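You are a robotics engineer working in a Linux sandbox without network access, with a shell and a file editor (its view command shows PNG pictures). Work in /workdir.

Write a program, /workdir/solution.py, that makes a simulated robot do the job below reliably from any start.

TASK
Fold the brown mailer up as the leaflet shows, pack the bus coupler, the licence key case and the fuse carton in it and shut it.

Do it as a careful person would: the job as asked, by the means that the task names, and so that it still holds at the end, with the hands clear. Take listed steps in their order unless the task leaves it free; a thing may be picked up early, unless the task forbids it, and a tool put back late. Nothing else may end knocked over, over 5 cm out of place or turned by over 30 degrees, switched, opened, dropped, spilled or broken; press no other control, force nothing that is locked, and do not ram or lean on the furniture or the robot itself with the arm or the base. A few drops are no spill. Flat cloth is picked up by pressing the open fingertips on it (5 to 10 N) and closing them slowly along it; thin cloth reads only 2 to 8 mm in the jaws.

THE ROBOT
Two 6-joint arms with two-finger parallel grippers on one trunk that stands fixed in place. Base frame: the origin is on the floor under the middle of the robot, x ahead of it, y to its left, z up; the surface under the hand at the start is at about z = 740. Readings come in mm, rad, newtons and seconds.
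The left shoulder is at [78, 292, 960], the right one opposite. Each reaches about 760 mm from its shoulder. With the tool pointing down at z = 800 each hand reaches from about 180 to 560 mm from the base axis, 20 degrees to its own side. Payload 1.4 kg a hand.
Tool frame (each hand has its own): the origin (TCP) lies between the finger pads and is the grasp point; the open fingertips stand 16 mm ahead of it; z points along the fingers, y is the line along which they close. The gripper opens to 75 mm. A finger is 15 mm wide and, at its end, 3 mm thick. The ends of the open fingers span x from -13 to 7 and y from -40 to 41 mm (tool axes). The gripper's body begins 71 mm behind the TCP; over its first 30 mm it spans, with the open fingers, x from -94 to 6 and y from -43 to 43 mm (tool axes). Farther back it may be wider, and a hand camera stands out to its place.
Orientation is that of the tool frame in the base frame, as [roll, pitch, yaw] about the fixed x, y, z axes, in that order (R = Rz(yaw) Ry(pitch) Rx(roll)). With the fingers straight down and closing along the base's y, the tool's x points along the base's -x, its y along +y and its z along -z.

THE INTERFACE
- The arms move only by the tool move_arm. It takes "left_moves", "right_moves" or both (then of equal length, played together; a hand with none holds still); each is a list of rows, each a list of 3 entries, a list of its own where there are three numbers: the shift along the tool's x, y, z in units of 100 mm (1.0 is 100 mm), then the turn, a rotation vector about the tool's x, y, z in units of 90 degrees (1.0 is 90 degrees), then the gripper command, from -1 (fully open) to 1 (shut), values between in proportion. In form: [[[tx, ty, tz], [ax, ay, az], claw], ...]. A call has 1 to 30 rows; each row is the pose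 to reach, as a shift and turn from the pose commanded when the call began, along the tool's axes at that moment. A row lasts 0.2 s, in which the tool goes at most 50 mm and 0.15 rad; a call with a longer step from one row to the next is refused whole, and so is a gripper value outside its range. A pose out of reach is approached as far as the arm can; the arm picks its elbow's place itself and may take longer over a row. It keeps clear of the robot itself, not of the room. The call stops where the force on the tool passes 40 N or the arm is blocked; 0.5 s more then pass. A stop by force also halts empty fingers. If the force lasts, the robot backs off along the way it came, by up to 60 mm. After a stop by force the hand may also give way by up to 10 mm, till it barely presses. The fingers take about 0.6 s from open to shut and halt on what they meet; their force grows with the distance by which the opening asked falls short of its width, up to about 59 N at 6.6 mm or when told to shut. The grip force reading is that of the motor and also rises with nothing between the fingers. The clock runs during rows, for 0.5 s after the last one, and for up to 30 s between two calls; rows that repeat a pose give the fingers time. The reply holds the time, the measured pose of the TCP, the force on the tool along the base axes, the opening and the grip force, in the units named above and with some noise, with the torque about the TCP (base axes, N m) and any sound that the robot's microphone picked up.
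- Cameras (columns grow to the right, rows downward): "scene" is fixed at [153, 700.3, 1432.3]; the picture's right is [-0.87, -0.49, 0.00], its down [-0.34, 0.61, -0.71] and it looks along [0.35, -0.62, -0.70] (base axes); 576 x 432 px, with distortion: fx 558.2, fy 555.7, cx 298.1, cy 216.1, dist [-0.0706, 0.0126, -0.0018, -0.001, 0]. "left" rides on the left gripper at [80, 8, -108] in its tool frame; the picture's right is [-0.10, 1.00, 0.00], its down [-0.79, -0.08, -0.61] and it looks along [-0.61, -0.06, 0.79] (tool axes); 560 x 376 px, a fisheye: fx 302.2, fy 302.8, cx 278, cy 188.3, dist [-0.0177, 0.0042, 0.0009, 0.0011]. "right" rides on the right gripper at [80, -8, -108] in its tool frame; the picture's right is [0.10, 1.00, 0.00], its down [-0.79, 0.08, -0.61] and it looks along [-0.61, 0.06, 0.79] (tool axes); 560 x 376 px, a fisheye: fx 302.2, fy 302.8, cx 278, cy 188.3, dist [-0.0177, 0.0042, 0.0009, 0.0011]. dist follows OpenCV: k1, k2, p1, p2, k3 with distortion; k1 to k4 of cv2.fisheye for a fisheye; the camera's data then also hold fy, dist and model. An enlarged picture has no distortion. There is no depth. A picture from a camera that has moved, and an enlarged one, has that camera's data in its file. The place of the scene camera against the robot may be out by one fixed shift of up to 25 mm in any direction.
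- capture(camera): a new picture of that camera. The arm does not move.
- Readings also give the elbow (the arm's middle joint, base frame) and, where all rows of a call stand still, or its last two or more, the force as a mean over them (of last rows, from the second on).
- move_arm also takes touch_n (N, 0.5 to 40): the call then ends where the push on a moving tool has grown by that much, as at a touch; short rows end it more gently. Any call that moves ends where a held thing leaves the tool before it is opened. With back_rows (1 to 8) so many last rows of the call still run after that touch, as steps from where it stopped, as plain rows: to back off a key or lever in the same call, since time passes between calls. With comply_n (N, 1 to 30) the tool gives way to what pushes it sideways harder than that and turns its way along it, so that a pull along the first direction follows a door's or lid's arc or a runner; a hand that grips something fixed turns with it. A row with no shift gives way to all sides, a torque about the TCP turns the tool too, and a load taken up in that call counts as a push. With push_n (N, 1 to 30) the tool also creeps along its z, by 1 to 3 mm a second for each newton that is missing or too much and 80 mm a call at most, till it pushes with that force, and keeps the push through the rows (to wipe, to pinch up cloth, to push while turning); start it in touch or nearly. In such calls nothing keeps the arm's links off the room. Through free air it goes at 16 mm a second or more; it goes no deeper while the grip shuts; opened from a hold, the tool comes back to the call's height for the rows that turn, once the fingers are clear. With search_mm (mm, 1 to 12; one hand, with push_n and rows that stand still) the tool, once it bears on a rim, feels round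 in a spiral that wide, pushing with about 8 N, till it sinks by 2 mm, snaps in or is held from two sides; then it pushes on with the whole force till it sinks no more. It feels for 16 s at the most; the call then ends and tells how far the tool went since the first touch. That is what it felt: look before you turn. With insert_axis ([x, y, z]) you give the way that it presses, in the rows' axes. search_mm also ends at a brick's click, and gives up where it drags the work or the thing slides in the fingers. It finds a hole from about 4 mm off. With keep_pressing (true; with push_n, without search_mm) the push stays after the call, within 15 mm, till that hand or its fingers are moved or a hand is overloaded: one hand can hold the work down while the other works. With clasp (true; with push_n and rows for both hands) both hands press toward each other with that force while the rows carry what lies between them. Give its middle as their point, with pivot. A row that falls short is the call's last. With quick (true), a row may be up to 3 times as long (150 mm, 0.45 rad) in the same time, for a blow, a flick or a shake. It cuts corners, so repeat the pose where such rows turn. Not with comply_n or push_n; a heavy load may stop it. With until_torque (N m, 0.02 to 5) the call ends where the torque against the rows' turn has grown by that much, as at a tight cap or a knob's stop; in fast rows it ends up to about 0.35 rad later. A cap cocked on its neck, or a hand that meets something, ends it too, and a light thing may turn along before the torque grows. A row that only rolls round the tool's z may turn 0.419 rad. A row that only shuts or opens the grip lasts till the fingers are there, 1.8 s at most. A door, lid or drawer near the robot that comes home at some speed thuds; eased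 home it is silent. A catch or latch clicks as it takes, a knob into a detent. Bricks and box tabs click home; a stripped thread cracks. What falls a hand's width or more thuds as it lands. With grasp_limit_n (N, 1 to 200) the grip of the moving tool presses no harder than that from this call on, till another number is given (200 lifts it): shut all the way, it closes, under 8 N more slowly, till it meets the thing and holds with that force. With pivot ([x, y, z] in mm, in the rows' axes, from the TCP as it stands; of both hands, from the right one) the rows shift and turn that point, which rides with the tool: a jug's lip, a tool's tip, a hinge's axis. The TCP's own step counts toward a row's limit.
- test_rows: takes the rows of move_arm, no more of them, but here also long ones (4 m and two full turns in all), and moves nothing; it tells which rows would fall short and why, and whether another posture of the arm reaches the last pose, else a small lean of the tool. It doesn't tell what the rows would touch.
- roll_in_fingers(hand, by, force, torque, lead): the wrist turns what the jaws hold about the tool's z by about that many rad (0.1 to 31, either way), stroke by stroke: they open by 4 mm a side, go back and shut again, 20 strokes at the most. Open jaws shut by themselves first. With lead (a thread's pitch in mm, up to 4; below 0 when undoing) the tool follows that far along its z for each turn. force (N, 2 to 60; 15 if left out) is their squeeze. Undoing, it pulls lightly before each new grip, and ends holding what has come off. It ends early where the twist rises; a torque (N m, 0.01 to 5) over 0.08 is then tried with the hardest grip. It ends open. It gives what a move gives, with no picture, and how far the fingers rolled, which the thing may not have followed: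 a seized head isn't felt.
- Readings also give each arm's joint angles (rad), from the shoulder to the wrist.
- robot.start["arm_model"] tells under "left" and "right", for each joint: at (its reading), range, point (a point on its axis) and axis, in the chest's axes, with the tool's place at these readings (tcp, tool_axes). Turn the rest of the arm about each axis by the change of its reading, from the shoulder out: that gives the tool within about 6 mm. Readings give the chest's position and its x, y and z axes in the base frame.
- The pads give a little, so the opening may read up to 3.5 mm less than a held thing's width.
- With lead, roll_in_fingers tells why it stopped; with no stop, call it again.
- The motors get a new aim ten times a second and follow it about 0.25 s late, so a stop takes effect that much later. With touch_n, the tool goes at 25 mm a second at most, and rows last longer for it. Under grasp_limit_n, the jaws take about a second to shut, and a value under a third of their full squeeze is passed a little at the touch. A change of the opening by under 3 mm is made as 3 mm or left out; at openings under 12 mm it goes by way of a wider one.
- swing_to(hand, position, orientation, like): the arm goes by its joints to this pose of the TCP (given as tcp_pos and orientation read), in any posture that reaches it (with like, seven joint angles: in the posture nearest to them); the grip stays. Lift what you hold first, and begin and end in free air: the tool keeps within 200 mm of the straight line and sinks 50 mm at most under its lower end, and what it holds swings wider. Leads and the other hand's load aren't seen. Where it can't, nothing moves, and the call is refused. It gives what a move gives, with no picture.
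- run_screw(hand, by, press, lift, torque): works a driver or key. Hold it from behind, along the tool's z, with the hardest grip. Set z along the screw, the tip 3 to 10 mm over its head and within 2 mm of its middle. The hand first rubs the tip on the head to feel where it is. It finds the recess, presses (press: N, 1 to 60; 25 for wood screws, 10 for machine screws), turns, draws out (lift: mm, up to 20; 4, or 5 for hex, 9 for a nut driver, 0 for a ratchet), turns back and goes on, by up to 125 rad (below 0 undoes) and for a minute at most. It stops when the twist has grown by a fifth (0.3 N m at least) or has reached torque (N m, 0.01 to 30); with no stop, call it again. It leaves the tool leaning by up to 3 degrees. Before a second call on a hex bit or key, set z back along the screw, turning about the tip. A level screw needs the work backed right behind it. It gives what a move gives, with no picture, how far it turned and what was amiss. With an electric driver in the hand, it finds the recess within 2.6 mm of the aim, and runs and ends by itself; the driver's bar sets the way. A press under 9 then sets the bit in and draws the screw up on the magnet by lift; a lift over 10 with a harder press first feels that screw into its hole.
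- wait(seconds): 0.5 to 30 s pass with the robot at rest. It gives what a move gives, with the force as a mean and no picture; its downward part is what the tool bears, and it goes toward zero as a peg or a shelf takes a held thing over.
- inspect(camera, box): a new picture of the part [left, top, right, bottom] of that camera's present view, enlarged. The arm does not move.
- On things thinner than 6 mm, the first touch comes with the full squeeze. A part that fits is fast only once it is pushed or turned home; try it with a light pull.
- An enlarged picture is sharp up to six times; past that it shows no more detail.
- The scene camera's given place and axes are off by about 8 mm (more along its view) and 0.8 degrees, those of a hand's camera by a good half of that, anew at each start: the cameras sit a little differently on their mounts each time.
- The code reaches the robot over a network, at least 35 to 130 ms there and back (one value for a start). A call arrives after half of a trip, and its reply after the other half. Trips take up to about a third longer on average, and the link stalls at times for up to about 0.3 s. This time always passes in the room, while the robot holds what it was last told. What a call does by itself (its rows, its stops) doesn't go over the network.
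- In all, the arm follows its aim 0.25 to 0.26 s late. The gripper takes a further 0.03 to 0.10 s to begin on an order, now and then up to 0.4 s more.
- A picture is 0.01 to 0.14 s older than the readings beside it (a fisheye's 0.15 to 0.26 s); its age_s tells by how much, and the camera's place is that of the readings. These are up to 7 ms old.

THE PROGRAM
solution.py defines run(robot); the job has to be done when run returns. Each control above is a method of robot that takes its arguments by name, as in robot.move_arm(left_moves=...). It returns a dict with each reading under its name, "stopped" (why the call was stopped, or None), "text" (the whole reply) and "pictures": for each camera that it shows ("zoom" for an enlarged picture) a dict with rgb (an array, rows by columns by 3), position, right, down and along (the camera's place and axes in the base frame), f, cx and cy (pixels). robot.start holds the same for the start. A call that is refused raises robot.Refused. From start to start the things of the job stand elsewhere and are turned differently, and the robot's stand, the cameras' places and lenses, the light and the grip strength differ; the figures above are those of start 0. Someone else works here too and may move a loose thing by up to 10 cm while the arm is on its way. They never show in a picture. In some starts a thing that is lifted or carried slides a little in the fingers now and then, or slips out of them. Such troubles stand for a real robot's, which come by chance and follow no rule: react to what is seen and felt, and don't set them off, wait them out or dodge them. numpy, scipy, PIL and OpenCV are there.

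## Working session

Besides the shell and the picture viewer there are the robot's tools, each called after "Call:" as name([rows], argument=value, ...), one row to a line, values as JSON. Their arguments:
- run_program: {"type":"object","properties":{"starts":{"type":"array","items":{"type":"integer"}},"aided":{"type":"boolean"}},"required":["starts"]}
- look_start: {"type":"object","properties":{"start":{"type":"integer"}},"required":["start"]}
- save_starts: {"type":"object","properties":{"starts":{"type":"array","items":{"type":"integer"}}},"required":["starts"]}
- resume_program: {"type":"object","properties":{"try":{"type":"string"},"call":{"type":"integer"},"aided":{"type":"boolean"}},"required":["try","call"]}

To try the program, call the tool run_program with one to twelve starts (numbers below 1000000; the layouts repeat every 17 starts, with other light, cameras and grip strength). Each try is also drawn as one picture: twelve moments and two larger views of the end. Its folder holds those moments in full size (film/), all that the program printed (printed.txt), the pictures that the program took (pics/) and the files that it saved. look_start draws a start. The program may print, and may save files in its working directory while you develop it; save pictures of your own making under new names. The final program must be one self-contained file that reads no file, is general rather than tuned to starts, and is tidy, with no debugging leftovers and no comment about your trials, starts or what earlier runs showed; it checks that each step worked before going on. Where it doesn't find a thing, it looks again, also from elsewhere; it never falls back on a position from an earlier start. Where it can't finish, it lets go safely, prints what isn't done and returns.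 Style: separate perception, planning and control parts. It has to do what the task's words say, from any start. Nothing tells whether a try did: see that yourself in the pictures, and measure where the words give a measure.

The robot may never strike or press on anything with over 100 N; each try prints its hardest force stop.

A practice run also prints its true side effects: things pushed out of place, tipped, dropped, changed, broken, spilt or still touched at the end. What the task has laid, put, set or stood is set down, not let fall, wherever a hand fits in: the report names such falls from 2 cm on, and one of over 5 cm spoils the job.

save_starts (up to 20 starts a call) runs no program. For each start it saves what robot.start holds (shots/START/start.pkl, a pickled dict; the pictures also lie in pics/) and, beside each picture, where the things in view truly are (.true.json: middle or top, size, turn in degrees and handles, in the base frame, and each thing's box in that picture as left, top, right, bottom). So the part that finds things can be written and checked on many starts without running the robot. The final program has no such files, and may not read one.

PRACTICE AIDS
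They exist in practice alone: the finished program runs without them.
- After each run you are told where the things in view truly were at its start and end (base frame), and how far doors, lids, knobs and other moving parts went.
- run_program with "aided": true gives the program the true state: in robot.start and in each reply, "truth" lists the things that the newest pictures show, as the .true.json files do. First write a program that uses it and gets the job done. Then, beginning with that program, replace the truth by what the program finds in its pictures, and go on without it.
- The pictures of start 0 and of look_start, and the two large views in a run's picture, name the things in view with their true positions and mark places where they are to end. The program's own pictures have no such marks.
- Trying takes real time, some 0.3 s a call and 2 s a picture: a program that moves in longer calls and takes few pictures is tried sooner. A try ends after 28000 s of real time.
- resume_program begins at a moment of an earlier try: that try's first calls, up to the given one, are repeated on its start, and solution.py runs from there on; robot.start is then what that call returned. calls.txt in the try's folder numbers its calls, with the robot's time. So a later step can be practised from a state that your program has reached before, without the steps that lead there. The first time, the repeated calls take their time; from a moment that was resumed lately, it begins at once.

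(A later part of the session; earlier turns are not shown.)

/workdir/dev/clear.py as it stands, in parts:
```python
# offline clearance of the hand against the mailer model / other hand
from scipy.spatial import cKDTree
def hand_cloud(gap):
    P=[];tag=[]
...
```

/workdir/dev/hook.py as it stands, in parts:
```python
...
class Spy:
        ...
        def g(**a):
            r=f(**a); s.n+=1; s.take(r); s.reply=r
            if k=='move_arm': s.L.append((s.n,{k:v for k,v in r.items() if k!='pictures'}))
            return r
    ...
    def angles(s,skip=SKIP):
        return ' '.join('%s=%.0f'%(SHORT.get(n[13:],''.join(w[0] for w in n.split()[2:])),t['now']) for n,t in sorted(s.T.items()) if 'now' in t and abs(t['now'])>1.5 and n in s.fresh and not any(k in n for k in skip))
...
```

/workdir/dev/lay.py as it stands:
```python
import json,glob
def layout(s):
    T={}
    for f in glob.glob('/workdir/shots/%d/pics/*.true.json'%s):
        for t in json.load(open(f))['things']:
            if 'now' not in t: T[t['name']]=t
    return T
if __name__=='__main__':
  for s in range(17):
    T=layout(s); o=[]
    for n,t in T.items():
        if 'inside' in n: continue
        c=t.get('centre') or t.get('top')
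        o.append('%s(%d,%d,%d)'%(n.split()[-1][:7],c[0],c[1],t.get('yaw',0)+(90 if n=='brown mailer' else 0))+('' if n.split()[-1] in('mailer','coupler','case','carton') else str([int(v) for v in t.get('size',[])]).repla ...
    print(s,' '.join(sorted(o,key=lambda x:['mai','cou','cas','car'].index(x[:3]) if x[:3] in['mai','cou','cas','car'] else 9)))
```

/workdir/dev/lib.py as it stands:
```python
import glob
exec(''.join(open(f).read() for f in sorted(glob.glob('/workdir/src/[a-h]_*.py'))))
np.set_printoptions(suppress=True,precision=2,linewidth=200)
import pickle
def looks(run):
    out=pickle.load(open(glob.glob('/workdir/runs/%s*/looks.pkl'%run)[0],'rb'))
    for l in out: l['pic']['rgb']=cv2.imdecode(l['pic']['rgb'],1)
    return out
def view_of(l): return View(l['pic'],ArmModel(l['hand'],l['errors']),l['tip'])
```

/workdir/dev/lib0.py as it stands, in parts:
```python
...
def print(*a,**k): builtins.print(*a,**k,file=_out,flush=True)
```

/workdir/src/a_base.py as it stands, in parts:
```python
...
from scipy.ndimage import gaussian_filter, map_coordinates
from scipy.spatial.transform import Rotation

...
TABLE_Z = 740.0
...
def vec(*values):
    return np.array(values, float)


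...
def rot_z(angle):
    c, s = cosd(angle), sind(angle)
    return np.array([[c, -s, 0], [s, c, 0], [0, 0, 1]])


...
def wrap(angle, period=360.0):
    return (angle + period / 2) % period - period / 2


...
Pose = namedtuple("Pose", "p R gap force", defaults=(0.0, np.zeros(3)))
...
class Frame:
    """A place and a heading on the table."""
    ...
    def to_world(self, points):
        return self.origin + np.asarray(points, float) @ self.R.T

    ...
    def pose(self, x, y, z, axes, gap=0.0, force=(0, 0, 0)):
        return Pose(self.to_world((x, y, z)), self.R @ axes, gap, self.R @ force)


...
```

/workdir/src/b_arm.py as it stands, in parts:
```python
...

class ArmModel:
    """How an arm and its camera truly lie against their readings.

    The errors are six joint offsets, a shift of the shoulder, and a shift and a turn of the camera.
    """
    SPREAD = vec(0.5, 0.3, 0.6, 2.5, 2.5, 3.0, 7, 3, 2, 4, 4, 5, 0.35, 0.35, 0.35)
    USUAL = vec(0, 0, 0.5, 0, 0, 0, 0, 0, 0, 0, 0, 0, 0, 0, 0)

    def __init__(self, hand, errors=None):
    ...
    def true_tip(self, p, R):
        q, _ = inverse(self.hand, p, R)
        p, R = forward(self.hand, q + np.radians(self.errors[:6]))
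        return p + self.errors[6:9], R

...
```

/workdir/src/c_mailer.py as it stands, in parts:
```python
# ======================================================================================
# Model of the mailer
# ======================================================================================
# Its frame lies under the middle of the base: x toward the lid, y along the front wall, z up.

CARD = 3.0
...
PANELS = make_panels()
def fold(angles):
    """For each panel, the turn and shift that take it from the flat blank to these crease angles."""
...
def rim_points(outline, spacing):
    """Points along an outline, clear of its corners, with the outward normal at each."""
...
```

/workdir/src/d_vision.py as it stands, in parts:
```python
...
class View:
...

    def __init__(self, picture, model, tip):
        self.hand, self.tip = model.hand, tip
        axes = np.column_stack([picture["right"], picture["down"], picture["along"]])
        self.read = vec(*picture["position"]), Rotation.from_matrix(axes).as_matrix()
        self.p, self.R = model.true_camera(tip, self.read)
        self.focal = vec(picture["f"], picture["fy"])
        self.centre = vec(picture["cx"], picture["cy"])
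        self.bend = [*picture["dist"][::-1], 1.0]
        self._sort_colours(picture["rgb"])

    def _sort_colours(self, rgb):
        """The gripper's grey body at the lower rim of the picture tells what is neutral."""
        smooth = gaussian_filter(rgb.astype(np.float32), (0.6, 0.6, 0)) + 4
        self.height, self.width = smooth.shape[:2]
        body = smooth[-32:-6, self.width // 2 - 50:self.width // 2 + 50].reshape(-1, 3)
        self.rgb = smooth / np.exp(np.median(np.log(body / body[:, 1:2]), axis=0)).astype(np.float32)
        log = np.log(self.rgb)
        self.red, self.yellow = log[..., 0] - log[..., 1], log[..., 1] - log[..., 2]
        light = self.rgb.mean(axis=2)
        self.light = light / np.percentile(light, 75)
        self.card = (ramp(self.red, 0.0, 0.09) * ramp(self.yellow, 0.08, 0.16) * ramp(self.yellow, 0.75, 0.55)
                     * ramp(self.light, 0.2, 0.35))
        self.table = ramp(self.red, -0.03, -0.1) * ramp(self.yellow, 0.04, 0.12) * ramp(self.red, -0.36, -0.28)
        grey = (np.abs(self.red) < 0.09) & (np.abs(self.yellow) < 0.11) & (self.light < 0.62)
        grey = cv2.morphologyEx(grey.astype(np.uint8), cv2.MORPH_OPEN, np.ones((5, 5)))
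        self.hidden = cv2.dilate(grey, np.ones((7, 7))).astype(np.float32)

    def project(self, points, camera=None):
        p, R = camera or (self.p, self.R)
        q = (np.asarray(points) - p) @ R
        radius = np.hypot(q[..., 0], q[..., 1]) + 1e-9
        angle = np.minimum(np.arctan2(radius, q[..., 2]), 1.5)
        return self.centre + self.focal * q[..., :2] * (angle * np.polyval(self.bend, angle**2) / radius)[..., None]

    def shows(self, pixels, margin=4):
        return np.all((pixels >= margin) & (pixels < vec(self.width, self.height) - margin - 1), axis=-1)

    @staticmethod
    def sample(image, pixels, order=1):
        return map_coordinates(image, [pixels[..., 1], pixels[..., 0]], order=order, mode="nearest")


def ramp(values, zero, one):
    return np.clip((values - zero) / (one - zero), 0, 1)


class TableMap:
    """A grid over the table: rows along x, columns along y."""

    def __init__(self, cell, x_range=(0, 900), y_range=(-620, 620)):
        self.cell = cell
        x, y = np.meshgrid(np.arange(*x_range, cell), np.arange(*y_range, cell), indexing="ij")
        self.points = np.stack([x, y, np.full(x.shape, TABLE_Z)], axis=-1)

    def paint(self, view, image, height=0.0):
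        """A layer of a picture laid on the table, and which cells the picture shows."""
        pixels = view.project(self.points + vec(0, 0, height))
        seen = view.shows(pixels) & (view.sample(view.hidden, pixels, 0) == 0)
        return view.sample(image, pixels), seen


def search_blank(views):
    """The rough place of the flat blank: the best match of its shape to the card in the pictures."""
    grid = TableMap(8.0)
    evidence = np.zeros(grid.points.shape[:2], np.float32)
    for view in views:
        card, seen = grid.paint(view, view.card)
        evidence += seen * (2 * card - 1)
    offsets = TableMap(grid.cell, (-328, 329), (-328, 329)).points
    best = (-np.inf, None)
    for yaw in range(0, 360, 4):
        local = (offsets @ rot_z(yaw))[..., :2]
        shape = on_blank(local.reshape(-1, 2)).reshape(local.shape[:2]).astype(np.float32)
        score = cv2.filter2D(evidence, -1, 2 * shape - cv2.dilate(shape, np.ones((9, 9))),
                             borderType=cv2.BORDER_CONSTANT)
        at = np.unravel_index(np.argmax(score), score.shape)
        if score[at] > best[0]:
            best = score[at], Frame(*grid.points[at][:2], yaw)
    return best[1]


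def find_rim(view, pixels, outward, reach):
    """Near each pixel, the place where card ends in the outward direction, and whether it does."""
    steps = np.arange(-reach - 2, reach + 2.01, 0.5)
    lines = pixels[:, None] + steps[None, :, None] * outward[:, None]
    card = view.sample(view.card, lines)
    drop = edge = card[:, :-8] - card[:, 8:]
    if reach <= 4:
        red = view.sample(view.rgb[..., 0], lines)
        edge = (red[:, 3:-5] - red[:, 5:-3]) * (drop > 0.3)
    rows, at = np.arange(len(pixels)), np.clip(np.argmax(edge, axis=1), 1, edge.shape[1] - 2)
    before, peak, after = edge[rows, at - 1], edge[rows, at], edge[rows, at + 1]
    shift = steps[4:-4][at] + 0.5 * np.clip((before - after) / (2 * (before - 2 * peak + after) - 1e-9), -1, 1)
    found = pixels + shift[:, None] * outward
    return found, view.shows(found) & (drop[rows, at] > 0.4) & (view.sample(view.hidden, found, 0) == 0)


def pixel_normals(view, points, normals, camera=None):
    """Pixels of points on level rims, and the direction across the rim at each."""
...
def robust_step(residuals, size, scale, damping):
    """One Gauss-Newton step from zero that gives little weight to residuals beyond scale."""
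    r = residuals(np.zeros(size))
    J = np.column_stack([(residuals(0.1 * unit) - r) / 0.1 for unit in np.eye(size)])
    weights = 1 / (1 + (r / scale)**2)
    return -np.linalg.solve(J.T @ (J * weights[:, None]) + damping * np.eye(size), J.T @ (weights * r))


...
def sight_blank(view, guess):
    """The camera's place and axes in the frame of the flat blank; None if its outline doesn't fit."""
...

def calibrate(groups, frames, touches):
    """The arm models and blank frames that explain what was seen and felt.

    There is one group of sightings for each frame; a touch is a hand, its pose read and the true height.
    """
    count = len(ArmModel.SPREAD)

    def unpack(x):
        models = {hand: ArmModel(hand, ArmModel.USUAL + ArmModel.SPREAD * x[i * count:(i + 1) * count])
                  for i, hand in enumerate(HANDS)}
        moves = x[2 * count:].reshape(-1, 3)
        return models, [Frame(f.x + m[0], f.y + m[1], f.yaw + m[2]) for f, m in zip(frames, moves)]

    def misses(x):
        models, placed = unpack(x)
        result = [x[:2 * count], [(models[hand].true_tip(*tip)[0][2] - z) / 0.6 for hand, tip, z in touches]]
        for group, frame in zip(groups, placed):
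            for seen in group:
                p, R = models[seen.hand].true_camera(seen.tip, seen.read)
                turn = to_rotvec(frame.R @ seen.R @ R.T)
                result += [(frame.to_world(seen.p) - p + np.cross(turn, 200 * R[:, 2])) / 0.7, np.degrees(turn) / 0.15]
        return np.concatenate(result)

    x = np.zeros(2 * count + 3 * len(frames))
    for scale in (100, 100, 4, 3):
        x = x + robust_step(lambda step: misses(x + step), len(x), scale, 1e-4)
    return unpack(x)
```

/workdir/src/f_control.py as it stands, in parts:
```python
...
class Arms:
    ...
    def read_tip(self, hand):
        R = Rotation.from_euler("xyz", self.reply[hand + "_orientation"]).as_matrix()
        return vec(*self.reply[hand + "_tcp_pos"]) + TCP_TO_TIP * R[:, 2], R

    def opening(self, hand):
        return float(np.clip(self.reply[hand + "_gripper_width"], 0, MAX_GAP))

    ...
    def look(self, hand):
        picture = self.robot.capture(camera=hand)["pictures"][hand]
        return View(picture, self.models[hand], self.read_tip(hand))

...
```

```bash
cd /workdir; python3 - <<'E'
p='/workdir/src/c_mailer.py'; s=open(p).read()
s=s.replace("# Model of the mailer\n","# Models of the mailer and of what goes in it\n")
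s=s.replace("# Its frame lies under","# The mailer's frame lies under")
s+='''

def plate(outline):
    """Points round both faces of a panel, and the direction of the rim at each (none at the corners)."""
    points, normals = rim_points(outline, 7)
    points, along = np.vstack([points, outline]), np.vstack([normals[:, ::-1] * (1, -1), np.zeros_like(outline)])
    return (np.vstack([np.column_stack([points, np.full(len(points), z)]) for z in (0, CARD)]),
            np.tile(np.column_stack([along, np.zeros(len(along))]), (2, 1)))


PLATES = {name: plate(panel.outline) for name, panel in PANELS.items()}


def placed_plates(box, angles, step=0.0):
    """The plates' points in the base frame, moved along their rims by step."""
    return [box.to_world((PLATES[name][0] + step * PLATES[name][1]) @ R.T + t) for name, (R, t) in fold(angles).items()]


Thing = namedtuple("Thing", "length width tint")
THINGS = {"bus coupler": Thing(78, 46, "green"), "licence key case": Thing(72, 44, "blue"),
          "fuse carton": Thing(70, 40, "yellow")}
THING_HEIGHT = 16.0


def thing_rim(name, place):
    x, y = THINGS[name].length / 2, THINGS[name].width / 2
    return place.to_world([(a * x, b * y, 0) for a in np.linspace(-1, 1, 9) for b in np.linspace(-1, 1, 5)])
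'''
open(p,'w').write(s)

p='/workdir/src/d_vision.py'; s=open(p).read()
old=s[s.index("        light = self.rgb.mean(axis=2)"):s.index("    def project(")]
new='''        self.table = ramp(self.red, -0.03, -0.1) * ramp(self.yellow, 0.04, 0.12) * ramp(self.red, -0.36, -0.28)
        light = self.rgb.mean(axis=2)
        self.light = light / np.average(light, weights=self.table + 1e-3)
        self.card = (ramp(self.red, 0.0, 0.09) * ramp(self.yellow, 0.08, 0.16) * ramp(self.yellow, 0.75, 0.55)
                     * ramp(self.light, 0.22, 0.38))
        self.pale = ramp(self.red, -0.16, -0.08) * ramp(self.red, 0.13, 0.08) * ramp(self.light, 1.2, 1.4)
        self.tints = {"green": ramp(self.red, -0.28, -0.42) * ramp(self.yellow, 0.15, 0.3),
                      "blue": ramp(self.red + self.yellow, -0.3, -0.6),
                      "yellow": ramp(self.yellow, 0.45, 0.75) * ramp(self.red, -0.15, 0.0)}
        self.hidden = self._robot_parts()

    def _robot_parts(self):
        """Dark grey patches that reach in from the picture's rim."""
        grey = (np.abs(self.red) < 0.09) & (np.abs(self.yellow) < 0.11) & (self.light < 0.72)
        grey = cv2.morphologyEx(grey.astype(np.uint8), cv2.MORPH_OPEN, np.ones((5, 5)))
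        patches = cv2.connectedComponents(cv2.dilate(grey, np.ones((7, 7))))[1]
        at_rim = np.concatenate([patches[0], patches[-1], patches[:, 0], patches[:, -1]])
        return np.isin(patches, at_rim[at_rim > 0]).astype(np.float32)

'''
s=s.replace(old,new)
s=s.replace('''        return view.sample(image, pixels), seen

''','''        return view.sample(image, pixels), seen

    def mosaic(self, views, layer, height):
        """A layer of several pictures laid on the table; those taken from most nearly above count most."""
        total, weights = 0.0, 1e-9
        for view in views:
            values, seen = self.paint(view, layer(view), height)
            weight = seen / (1 + (np.linalg.norm(self.points[..., :2] - view.p[:2], axis=-1) / 150)**6)
            total, weights = total + weight * values, weights + weight
        return total / weights


def find_thing(name, views, grid):
    """Where a thing lies: the best match of its size, its tint and its pale label. None if nothing matches."""
    thing = THINGS[name]
    layers = (lambda view: 1 - np.maximum(view.table, view.card), lambda view: view.tints[thing.tint], lambda view: view.pale)
    body, tint, label = (grid.mosaic(views, layer, THING_HEIGHT / 2) for layer in layers)
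    offsets = TableMap(grid.cell, *2 * [(-20 * grid.cell, 20.5 * grid.cell)]).points
    best = (0.6, None)
    for yaw in range(-90, 90, 4):
        beyond = np.max(np.abs(offsets @ rot_z(yaw))[..., :2] - (thing.length / 2, thing.width / 2), axis=-1)
        top, around = ramp(beyond, 1.5, -1.5), ramp(beyond, 1, 4) * ramp(beyond, 14, 11)
        score = (mean_under(body, top) - mean_under(np.maximum(tint, 0.8 * body), around)) * (
            ramp(mean_under(tint, top), 0.02, 0.07) * ramp(mean_under(label, top), 0.005, 0.025))
        at = np.unravel_index(np.argmax(score), score.shape)
        if score[at] > best[0]:
            best = score[at], Frame(*grid.points[at][:2], yaw)
    return best[1]


def mean_under(image, shape):
    return cv2.filter2D(image, -1, shape / shape.sum(), borderType=cv2.BORDER_CONSTANT)


class Room:
    """The table's front edge, and what stands on the table apart from the things of the job."""

    def __init__(self, views, known):
        grid = TableMap(4.0)
        table, seen = np.array([grid.paint(view, view.table) for view in views]).transpose(1, 0, 2, 3)
        bare = np.max(table * seen, axis=0) > 0.5
        self.edge = grid.points[np.argmax(bare.sum(axis=1) > 40), 0, 0]
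        taken = cv2.morphologyEx((seen.any(axis=0) & ~bare).astype(np.uint8), cv2.MORPH_OPEN, np.ones((4, 4)))
        points = grid.points[taken > 0]
        self.standing = points[(points[:, 0] > self.edge + 12) & ~known(points)]
        self._tree = cKDTree(self.standing[:, :2])

    def clearance(self, points):
        return self._tree.query(points[..., :2])[0]

''')
s=s.replace('''def calibrate(groups''','''def silhouette(view, plates):
    mask = np.zeros(view.card.shape, np.uint8)
    for points in plates:
        cv2.fillConvexPoly(mask, cv2.convexHull(np.round(16 * view.project(points)).astype(np.int32)), 1, shift=4)
    return mask


def cover(views, box, angles):
    """By how many pixels card outweighs other things within the mailer's silhouette."""
    plates = placed_plates(box, angles)
    return sum(np.sum(((2 * view.card - 1) * (1 - view.hidden))[silhouette(view, plates) > 0]) for view in views)


def outline_marks(view, box, angles, reach):
    """The plates' points that lie on the silhouette and in view; the way out there; where card ends, and if it does."""
    plates = placed_plates(box, angles)
    mask, pixels = silhouette(view, plates), view.project(np.vstack(plates))
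    along = view.project(np.vstack(placed_plates(box, angles, 1.0))) - pixels
    across = along[:, ::-1] * (1, -1) / (np.linalg.norm(along, axis=1, keepdims=True) + 1e-9)
    side = view.sample(mask, pixels - 1.8 * across, 0).astype(int) - view.sample(mask, pixels + 1.8 * across, 0)
    index = np.flatnonzero((side != 0) & view.shows(pixels) & (view.sample(view.hidden, pixels, 0) == 0))
    outward = (side[:, None] * across)[index]
    return index, outward, *find_rim(view, pixels[index], outward, reach)


def fit_mailer(views, box, angles, creases):
    """The mailer's frame and the angles of some creases by its outline, and the share of the outline that fits."""
    def unpack(x):
        return (Frame(box.x + x[0], box.y + x[1], box.yaw + x[2] / 2),
                {**angles, **{name: angles[name] + change for name, change in zip(creases, x[3:])}})

    def misses(x, marks):
        points = np.vstack(placed_plates(*unpack(x)))
        return np.concatenate([np.sum((view.project(points[index]) - found) * outward, axis=1)[good]
                               for view, (index, outward, found, good) in zip(views, marks)])

    x = np.zeros(3 + len(creases))
    for reach in (22, 16, 12, 8, 5, 5):
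        marks = [outline_marks(view, *unpack(x), reach) for view in views]
        for _ in range(2):
            x = x + robust_step(lambda step: np.append(misses(x + step, marks), (x + step) / 3), len(x), reach / 4, 0.5)
    return *unpack(x), np.sum(np.abs(misses(x, marks)) < 2) / max(40, sum(len(index) for index, *_ in marks))


def calibrate(groups''')
open(p,'w').write(s)
p='/workdir/src/a_base.py'; s=open(p).read()
s=s.replace("from scipy.spatial.transform","from scipy.spatial import cKDTree\nfrom scipy.spatial.transform")
open(p,'w').write(s)
E
cat > dev/t3.py <<'E'
exec(open('/workdir/dev/lib.py').read())
exec(open('/workdir/dev/lay.py').read().split("if __name__")[0])
import time
for s in ('077_start0','077_start3','077_start8','077_start9','077_start10','077_start16','076_start12'):
    A=looks(s); L=[l for l in A if l['tag']=='survey'] or A; V=[view_of(l) for l in L]; T=layout(int(s[9:])); g=L[0]['gauge'] or (0,0,0)
    o=[]; t0=time.time()
    for n in THINGS:
        t=T[n]; f=find_thing(n,V,TableMap(3.0))
        o.append(f and '(%.0f %.0f %.0f)'%(f.x-t['centre'][0]-g[0],f.y-t['centre'][1]-g[1],wrap(f.yaw-t['yaw'],180)))
    print(s,*o,'%.1fs'%(time.time()-t0),end=' ')
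    if L[0]['box']:
        b=Frame(*L[0]['box']); r=fit_mailer(V[:2],Frame(b.x+10,b.y-8,b.yaw+3),{},[]); print(b,r[0],'%.2f'%r[2],'cal',sum(sight_blank(view_of(l),b) is not None for l in A[2:16]))
E
python3 dev/t3.py
```

```text
077_start0 (1 2 0) (3 1 2) (-2 1 -1) 5.4s (319.1, 87.2, 32.7 deg) (320.3, 86.6, 32.6 deg) 0.99 cal 14
077_start3 (-2 -1 0) (3 1 -1) (-314 -904 -53) 4.7s (354.3, 85.4, -24.1 deg) (355.3, 84.7, -24.0 deg) 0.87 cal 14
077_start8 (2 -3 -2) (0 -2 0) (-3 3 -1) 4.0s (354.6, -92.7, 22.3 deg) (355.4, -91.4, 22.3 deg) 0.97 cal 14
077_start9 (1 4 -1) (-1 2 1) (-10 4 -4) 3.9s (396.5, 153.8, 27.9 deg) (397.4, 153.4, 27.9 deg) 0.97 cal 14
077_start10 (2 2 1) (2 1 2) (0 2 -1) 3.9s (395.8, 116.7, -5.6 deg) (398.4, 115.8, -5.7 deg) 0.94 cal 14
077_start16 (-2 -2 -1) (-0 -2 0) None 3.7s (288.1, -48.6, -22.7 deg) (289.7, -48.1, -22.6 deg) 0.90 cal 14
076_start12 (-10 -2 -2) (-7 -2 -3) (-252 -909 -69) 4.1s 
```

```bash
cd /workdir; cat > dev/t4.py <<'E'
exec(open('/workdir/dev/lib.py').read())
exec(open('/workdir/dev/lay.py').read().split("if __name__")[0])
rows=[]
for s in ('077_start3','077_start9','077_start16','076_start12'):
    A=looks(s); L=[l for l in A if l['tag']=='survey'] or A; V=[view_of(l) for l in L]; T=layout(int(s[9:])); g=L[0]['gauge'] or (0,0,0)
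    row=[]
    for c in (T['fuse carton']['centre'],{'3':(302,-560),'9':(302,-460),'16':(252,-560),'12':(302,-460)}[s[9:]]):
        grid=TableMap(1.0,(c[0]-60,c[0]+60),(c[1]-60,c[1]+60))
        row.append(np.dstack([grid.mosaic(V,lambda v:v.rgb[...,k],8) for k in (2,1,0)]))
        for f in (lambda view: 1 - np.maximum(view.table, view.card), lambda view: view.tints['yellow'], lambda view: view.pale):
            row.append(np.repeat(grid.mosaic(V,f,8)[...,None]*255,3,2))
    rows.append(np.hstack(row))
cv2.imwrite('/workdir/tmp/m.png',cv2.resize(np.vstack(rows).clip(0,255).astype(np.uint8),None,fx=1.3,fy=1.3))
E
python3 dev/t4.py
```

```text
(no output)
```

View /workdir/tmp/m.png

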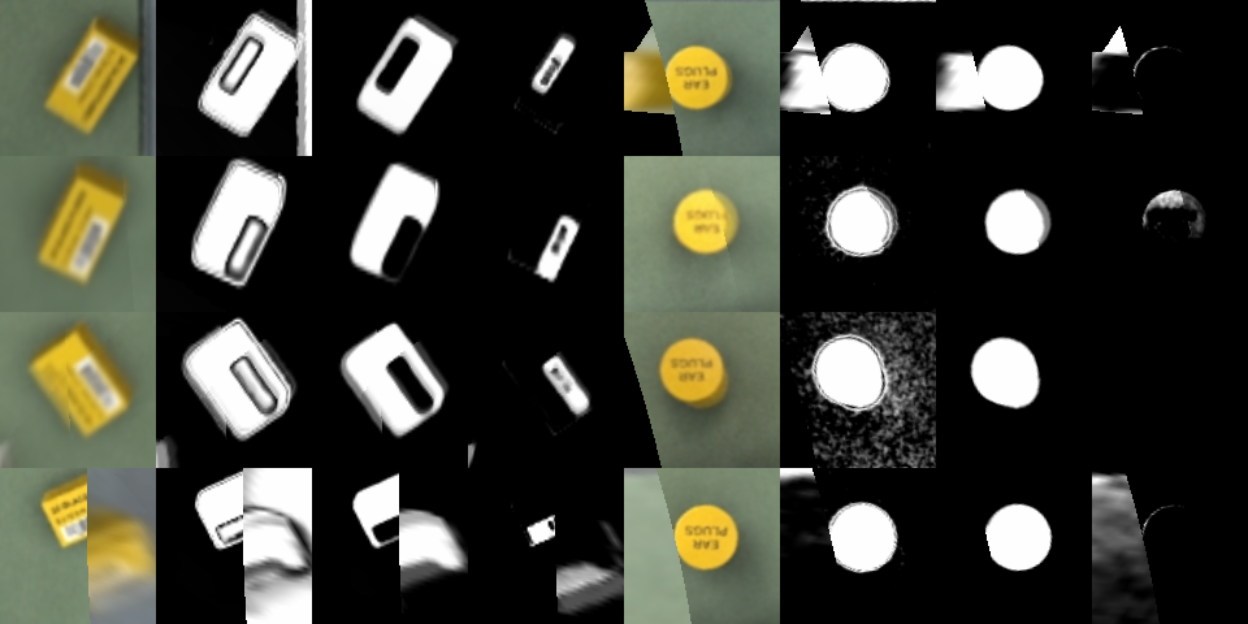

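```bash
cd /workdir; python3 - <<'E'
p='/workdir/src/d_vision.py'; s=open(p).read()
s=s.replace('''        self.pale = ramp(self.red, -0.16, -0.08) * ramp(self.red, 0.13, 0.08) * ramp(self.light, 1.2, 1.4)
''','''        self.pale = (ramp(self.red, -0.16, -0.08) * ramp(self.red, 0.12, 0.08) * ramp(self.yellow, 0.4, 0.25)
                     * ramp(self.light, 1.2, 1.4))
''')
s=s.replace('''        seen = view.shows(pixels) & (view.sample(view.hidden, pixels, 0) == 0)
        return view.sample(image''','''        steep = np.linalg.norm(self.points - view.p, axis=-1) < 2.2 * (view.p[2] - TABLE_Z)
        seen = steep & view.shows(pixels) & (view.sample(view.hidden, pixels, 0) == 0)
        return view.sample(image''')
old=s[s.index("    layers = (lambda view: 1 - np"):s.index("        at = np.unravel_index(np.argmax(score), score.shape)\n        if score[at] > best[0]:\n            best = score[at], Frame(*grid.points[at][:2], yaw)\n    return best[1]\n\n\ndef mean_under")]
new='''    tint = grid.mosaic(views, lambda view: view.tints[thing.tint], THING_HEIGHT / 2)
    label = grid.mosaic(views, lambda view: view.pale, THING_HEIGHT / 2)
    body = cv2.morphologyEx(np.maximum(tint, label), cv2.MORPH_CLOSE, np.ones((5, 5)))
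    offsets = TableMap(grid.cell, (-60, 61), (-60, 61)).points
    best = (0.5, None)
    for yaw in range(-90, 90, 5):
        beyond = np.max(np.abs(offsets @ rot_z(yaw))[..., :2] - (thing.length / 2, thing.width / 2), axis=-1)
        top, around = ramp(beyond, 3, -3), ramp(beyond, 0, 9) * ramp(beyond, 18, 15)
        score = (mean_under(body, top) - mean_under(body, around)) * (
            ramp(mean_under(tint, top), 0.02, 0.07) * ramp(mean_under(label, top), 0.005, 0.025))
'''
s=s.replace(old,new)
s=s.replace('''    return best[1]


def mean_under''','''    find_thing.score=best[0]
    return best[1]


def mean_under''')
open(p,'w').write(s)
E
sed -i "s/o.append(f and '(%.0f %.0f %.0f)'%(/o.append(f and '%.2f(%.0f %.0f %.0f)'%(find_thing.score,/" dev/t3.py; python3 dev/t3.py
```

```text
077_start0 0.77(4 2 8) 0.94(3 1 -2) 0.94(-2 1 -1) 3.6s (319.1, 87.2, 32.7 deg) (320.3, 86.6, 32.6 deg) 0.99 cal 14
077_start3 0.57(1 -1 -7) 0.93(3 -2 2) 0.91(-2 5 3) 2.9s (354.3, 85.4, -24.1 deg) (355.3, 84.7, -24.0 deg) 0.87 cal 14
077_start8 0.76(2 -3 5) 0.96(0 -2 -2) 0.93(-3 3 1) 2.9s (354.6, -92.7, 22.3 deg) (355.4, -91.4, 22.3 deg) 0.97 cal 14
077_start9 0.77(1 4 2) 0.84(-1 2 -2) 0.90(-4 1 1) 2.9s (396.5, 153.8, 27.9 deg) (397.4, 153.4, 27.9 deg) 0.97 cal 14
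077_start10 0.62(2 5 -5) 0.94(2 1 -2) 0.91(0 2 -1) 2.8s (395.8, 116.7, -5.6 deg) (398.4, 115.8, -5.7 deg) 0.94 cal 14
077_start16 0.75(-2 -2 -5) 0.94(-0 -2 0) 0.85(-2 3 0) 2.9s (288.1, -48.6, -22.7 deg) (289.7, -48.1, -22.6 deg) 0.90 cal 14
076_start12 0.71(-10 -2 0) 0.91(-7 -2 -1) 0.63(-246 -915 10) 2.8s 
```

```bash
cd /workdir; python3 - <<'E'
p='/workdir/src/d_vision.py'; s=open(p).read()
s=s.replace('''        self.hidden = self._robot_parts()

    def _robot_parts(self):
        """Dark grey patches that reach in from the picture's rim."""
        grey = (np.abs(self.red) < 0.09) & (np.abs(self.yellow) < 0.11) & (self.light < 0.72)
        grey = cv2.morphologyEx(grey.astype(np.uint8), cv2.MORPH_OPEN, np.ones((5, 5)))
''','''        self.hidden = self._robot_parts()

    def _robot_parts(self):
        """Dark grey patches that reach in from the picture's rim."""
        grey = (self.tints["grey"] > 0.5) & (self.light < 0.72)
        grey = cv2.morphologyEx(grey.astype(np.uint8), cv2.MORPH_OPEN, np.ones((5, 5)))
''')
s=s.replace('''* ramp(self.red, -0.15, 0.0)}''','''* ramp(self.red, -0.15, 0.0),
                      "grey": ramp(np.abs(self.red), 0.11, 0.07) * ramp(np.abs(self.yellow), 0.13, 0.09)}''')
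s=s.replace('''    tint = grid.mosaic(views, lambda view: view.tints[thing.tint], THING_HEIGHT / 2)
''','''    tints = [grid.mosaic(views, lambda view: view.tints[tint], THING_HEIGHT / 2) for tint in thing.tints]
''')
s=s.replace("np.maximum(tint, label), cv2","np.max([*tints, label], axis=0), cv2")
s=s.replace("ramp(mean_under(tint, top), 0.02, 0.07) * ramp(mean_under(label, top), 0.005, 0.025))","ramp(mean_under(tints[0], top), 0.02, 0.07) * ramp(mean_under(label, top), 0.01, 0.04))")
s=s.replace("    best = (0.5, None)\n    for yaw in range(-90, 90, 5)","    best = (0.6, None)\n    for yaw in range(-90, 90, 4)")
open(p,'w').write(s)
p='/workdir/src/c_mailer.py'; s=open(p).read()
s=s.replace('''"length width tint")
THINGS = {"bus coupler": Thing(78, 46, "green"), "licence key case": Thing(72, 44, "blue"),
          "fuse carton": Thing(70, 40, "yellow")}''','''"length width tints")
THINGS = {"bus coupler": Thing(78, 46, ["green", "grey"]), "licence key case": Thing(72, 44, ["blue"]),
          "fuse carton": Thing(70, 40, ["yellow"])}''')
open(p,'w').write(s)
E
python3 dev/t3.py
```

```text
077_start0 0.93(1 2 0) 0.94(3 1 2) 0.94(-2 1 -1) 3.8s (319.1, 87.2, 32.7 deg) (320.3, 86.6, 32.6 deg) 0.99 cal 14
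077_start3 0.68(-2 -4 0) 0.93(3 -2 -1) 0.91(-2 5 -1) 3.6s (354.3, 85.4, -24.1 deg) (355.3, 84.7, -24.0 deg) 0.87 cal 14
077_start8 0.95(2 -3 2) 0.96(0 -2 0) 0.93(-3 3 -1) 3.5s (354.6, -92.7, 22.3 deg) (355.4, -91.4, 22.3 deg) 0.97 cal 14
077_start9 0.92(1 4 -1) 0.84(-1 2 1) 0.91(-4 1 0) 3.4s (396.5, 153.8, 27.9 deg) (397.4, 153.4, 27.9 deg) 0.97 cal 14
077_start10 0.74(2 2 -3) 0.95(2 1 2) 0.91(0 2 3) 3.5s (395.8, 116.7, -5.6 deg) (398.4, 115.8, -5.7 deg) 0.94 cal 14
077_start16 0.94(-2 -2 -1) 0.94(-0 -2 0) 0.85(-2 3 3) 3.5s (288.1, -48.6, -22.7 deg) (289.7, -48.0, -22.6 deg) 0.89 cal 14
076_start12 0.90(-10 1 -2) 0.91(-7 -2 -3) None 3.4s 
```

```bash
cd /workdir; python3 - <<'E'
p='/workdir/src/d_vision.py'; s=open(p).read()
s=s.replace('''ramp(np.abs(self.red), 0.11, 0.07) * ramp(np.abs(self.yellow), 0.13, 0.09)}''','''ramp(np.abs(self.red + 0.03), 0.15, 0.1) * ramp(np.abs(self.yellow + 0.05), 0.18, 0.13)}''')
open(p,'w').write(s)
E
python3 dev/t3.py
```

```text
077_start0 0.93(1 2 0) 0.94(3 1 2) 0.94(-2 1 -1) 3.4s (319.1, 87.2, 32.7 deg) (320.3, 86.6, 32.6 deg) 0.99 cal 14
077_start3 0.73(-2 -1 0) 0.93(3 -2 -1) 0.91(-2 5 -1) 3.2s (354.3, 85.4, -24.1 deg) (355.3, 84.7, -24.0 deg) 0.87 cal 14
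077_start8 0.96(2 -3 -2) 0.96(0 -2 0) 0.93(-3 3 -1) 3.2s (354.6, -92.7, 22.3 deg) (355.4, -91.5, 22.3 deg) 0.97 cal 14
077_start9 0.93(1 1 -1) 0.84(-1 2 1) 0.91(-4 1 0) 3.3s (396.5, 153.8, 27.9 deg) (397.4, 153.4, 27.9 deg) 0.97 cal 14
077_start10 0.76(2 2 1) 0.95(2 1 2) 0.91(0 2 3) 3.4s (395.8, 116.7, -5.6 deg) (398.4, 115.8, -5.7 deg) 0.94 cal 14
077_start16 0.94(-2 -2 -1) 0.94(-0 -2 0) 0.85(-2 3 3) 3.4s (288.1, -48.6, -22.7 deg) (289.7, -48.0, -22.6 deg) 0.89 cal 14
076_start12 0.92(-10 -2 -2) 0.91(-7 -2 -3) None 3.3s 
```

```bash
cd /workdir; cat > dev/t4.py <<'E'
exec(open('/workdir/dev/lib.py').read())
exec(open('/workdir/dev/lay.py').read().split("if __name__")[0])
rows=[]
for s in ('077_start3','077_start10'):
    A=looks(s); L=[l for l in A if l['tag']=='survey'] or A; V=[view_of(l) for l in L]; T=layout(int(s[9:])); g=L[0]['gauge'] or (0,0,0)
    row=[]; c=T['bus coupler']['centre']
    grid=TableMap(1.0,(c[0]-60,c[0]+60),(c[1]-60,c[1]+60))
    for VV in (V,V[1:2]):
      row.append(np.dstack([grid.mosaic(VV,lambda v:v.rgb[...,k],8) for k in (2,1,0)]))
      for f in (lambda view: view.tints['green'], lambda view: view.tints['grey'], lambda view: view.pale):
        row.append(np.repeat(grid.mosaic(VV,f,8)[...,None]*255,3,2))
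    rows.append(np.hstack(row))
cv2.imwrite('/workdir/tmp/m.png',cv2.resize(np.vstack(rows).clip(0,255).astype(np.uint8),None,fx=1.3,fy=1.3))
E
python3 dev/t4.py
```

```text
(no output)
```

View /workdir/tmp/m.png

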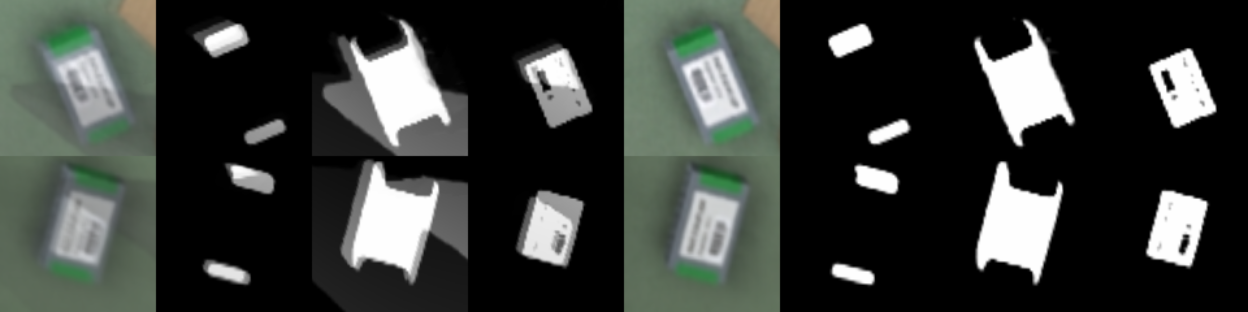

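```bash
cd /workdir; python3 - <<'E'
p='/workdir/src/d_vision.py'; s=open(p).read()
s=s.replace('''    def __init__(self, picture, model, tip):''','''    def __init__(self, picture, model, tip, gap):''')
s=s.replace('''        self._sort_colours(picture["rgb"])
''','''        self._sort_colours(picture["rgb"])
        self.hidden = self._robot_parts(Pose(*model.true_tip(*tip), gap))
''')
s=s.replace('''        self.hidden = self._robot_parts()

    def _robot_parts(self):
        """Dark grey patches that reach in from the picture's rim."""
        grey = (self.tints["grey"] > 0.5) & (self.light < 0.72)
''','''
    def _robot_parts(self, hand):
        """Grey patches that reach in from the picture's rim and are dark or lie where the fingers are."""
        fingers = cv2.dilate(silhouette(self, finger_corners(hand)), np.ones((21, 21)))
        grey = (self.tints["grey"] > 0.5) & ((self.light < 0.72) | (fingers > 0))
''')
i=s.index("def silhouette("); j=s.index("def cover(")
sil=s[i:j]; s=s[:i]+s[j:]
sil=sil.replace("def silhouette(view, plates):\n",'def silhouette(view, bodies):\n    """The pixels that some convex bodies cover."""\n').replace("for points in plates","for points in bodies")
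s=s.replace("class TableMap:",sil+"class TableMap:")
open(p,'w').write(s)
p='/workdir/src/b_arm.py'; s=open(p).read()
s=s.replace('''class ArmModel:''','''def finger_corners(pose):
    corners = ((6, 0, 0), (-7, 3, 0), (6, 0, 69), (6, 24, 69), (-94, 24, 69), (-94, 0, 69))
    return [pose.p + np.array([(x, s * (pose.gap / 2 + out), -up) for x, out, up in corners]) @ pose.R.T for s in (1, -1)]


class ArmModel:''')
open(p,'w').write(s)
p='/workdir/src/f_control.py'; s=open(p).read()
s=s.replace("self.models[hand], self.read_tip(hand))","self.models[hand], self.read_tip(hand), self.opening(hand))")
open(p,'w').write(s)
E
sed -i "s/l\['tip'\])$/l['tip'],l['gap'])/" dev/lib.py; python3 dev/t3.py
cat > dev/t4.py <<'E'
exec(open('/workdir/dev/lib.py').read())
ims=[]
for s,i in (('077_start3',17),('077_start3',19),('077_start10',1),('077_start10',5),('077_start16',20),('077_start8',12)):
    l=looks(s)[i]; v=view_of(l); im=l['pic']['rgb'][...,::-1].copy()
    im[v.hidden>0]=im[v.hidden>0]*.6+vec(0,0,90)
    c,_=cv2.findContours(silhouette(v,finger_corners(Pose(*ArmModel(l['hand'],l['errors']).true_tip(*l['tip']),l['gap']))),0,1); cv2.drawContours(im,c,-1,(0,255,255),1)
    ims.append(cv2.resize(im,None,fx=.75,fy=.75))
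cv2.imwrite('/workdir/tmp/m.png',np.vstack([np.hstack(ims[:3]),np.hstack(ims[3:])]))
E
python3 dev/t4.py
```

```text
077_start0 0.94(1 2 0) 0.94(3 1 2) 0.94(-2 1 -1) 4.9s (319.1, 87.2, 32.7 deg) (320.3, 86.6, 32.6 deg) 0.99 cal 14
077_start3 0.90(4 2 0) 0.93(3 -2 -1) 0.91(-2 5 -1) 3.7s (354.3, 85.4, -24.1 deg) (355.1, 84.6, -24.0 deg) 0.98 cal 14
077_start8 0.96(2 -3 2) 0.96(0 -2 0) 0.93(-3 3 -1) 3.8s (354.6, -92.7, 22.3 deg) (355.4, -91.5, 22.3 deg) 0.97 cal 14
077_start9 0.93(1 1 -1) 0.94(-1 2 1) 0.91(-4 1 0) 4.0s (396.5, 153.8, 27.9 deg) (397.3, 153.3, 27.9 deg) 0.99 cal 14
077_start10 0.92(2 2 1) 0.95(2 1 2) 0.92(0 2 3) 4.5s (395.8, 116.7, -5.6 deg) (398.4, 115.8, -5.7 deg) 1.00 cal 14
077_start16 0.94(-2 -2 -1) 0.94(-0 -2 0) 0.85(-2 3 3) 4.2s (288.1, -48.6, -22.7 deg) (289.7, -48.1, -22.6 deg) 0.90 cal 14
076_start12 0.92(-10 -2 -2) 0.91(-7 -2 -3) None 3.9s 
```

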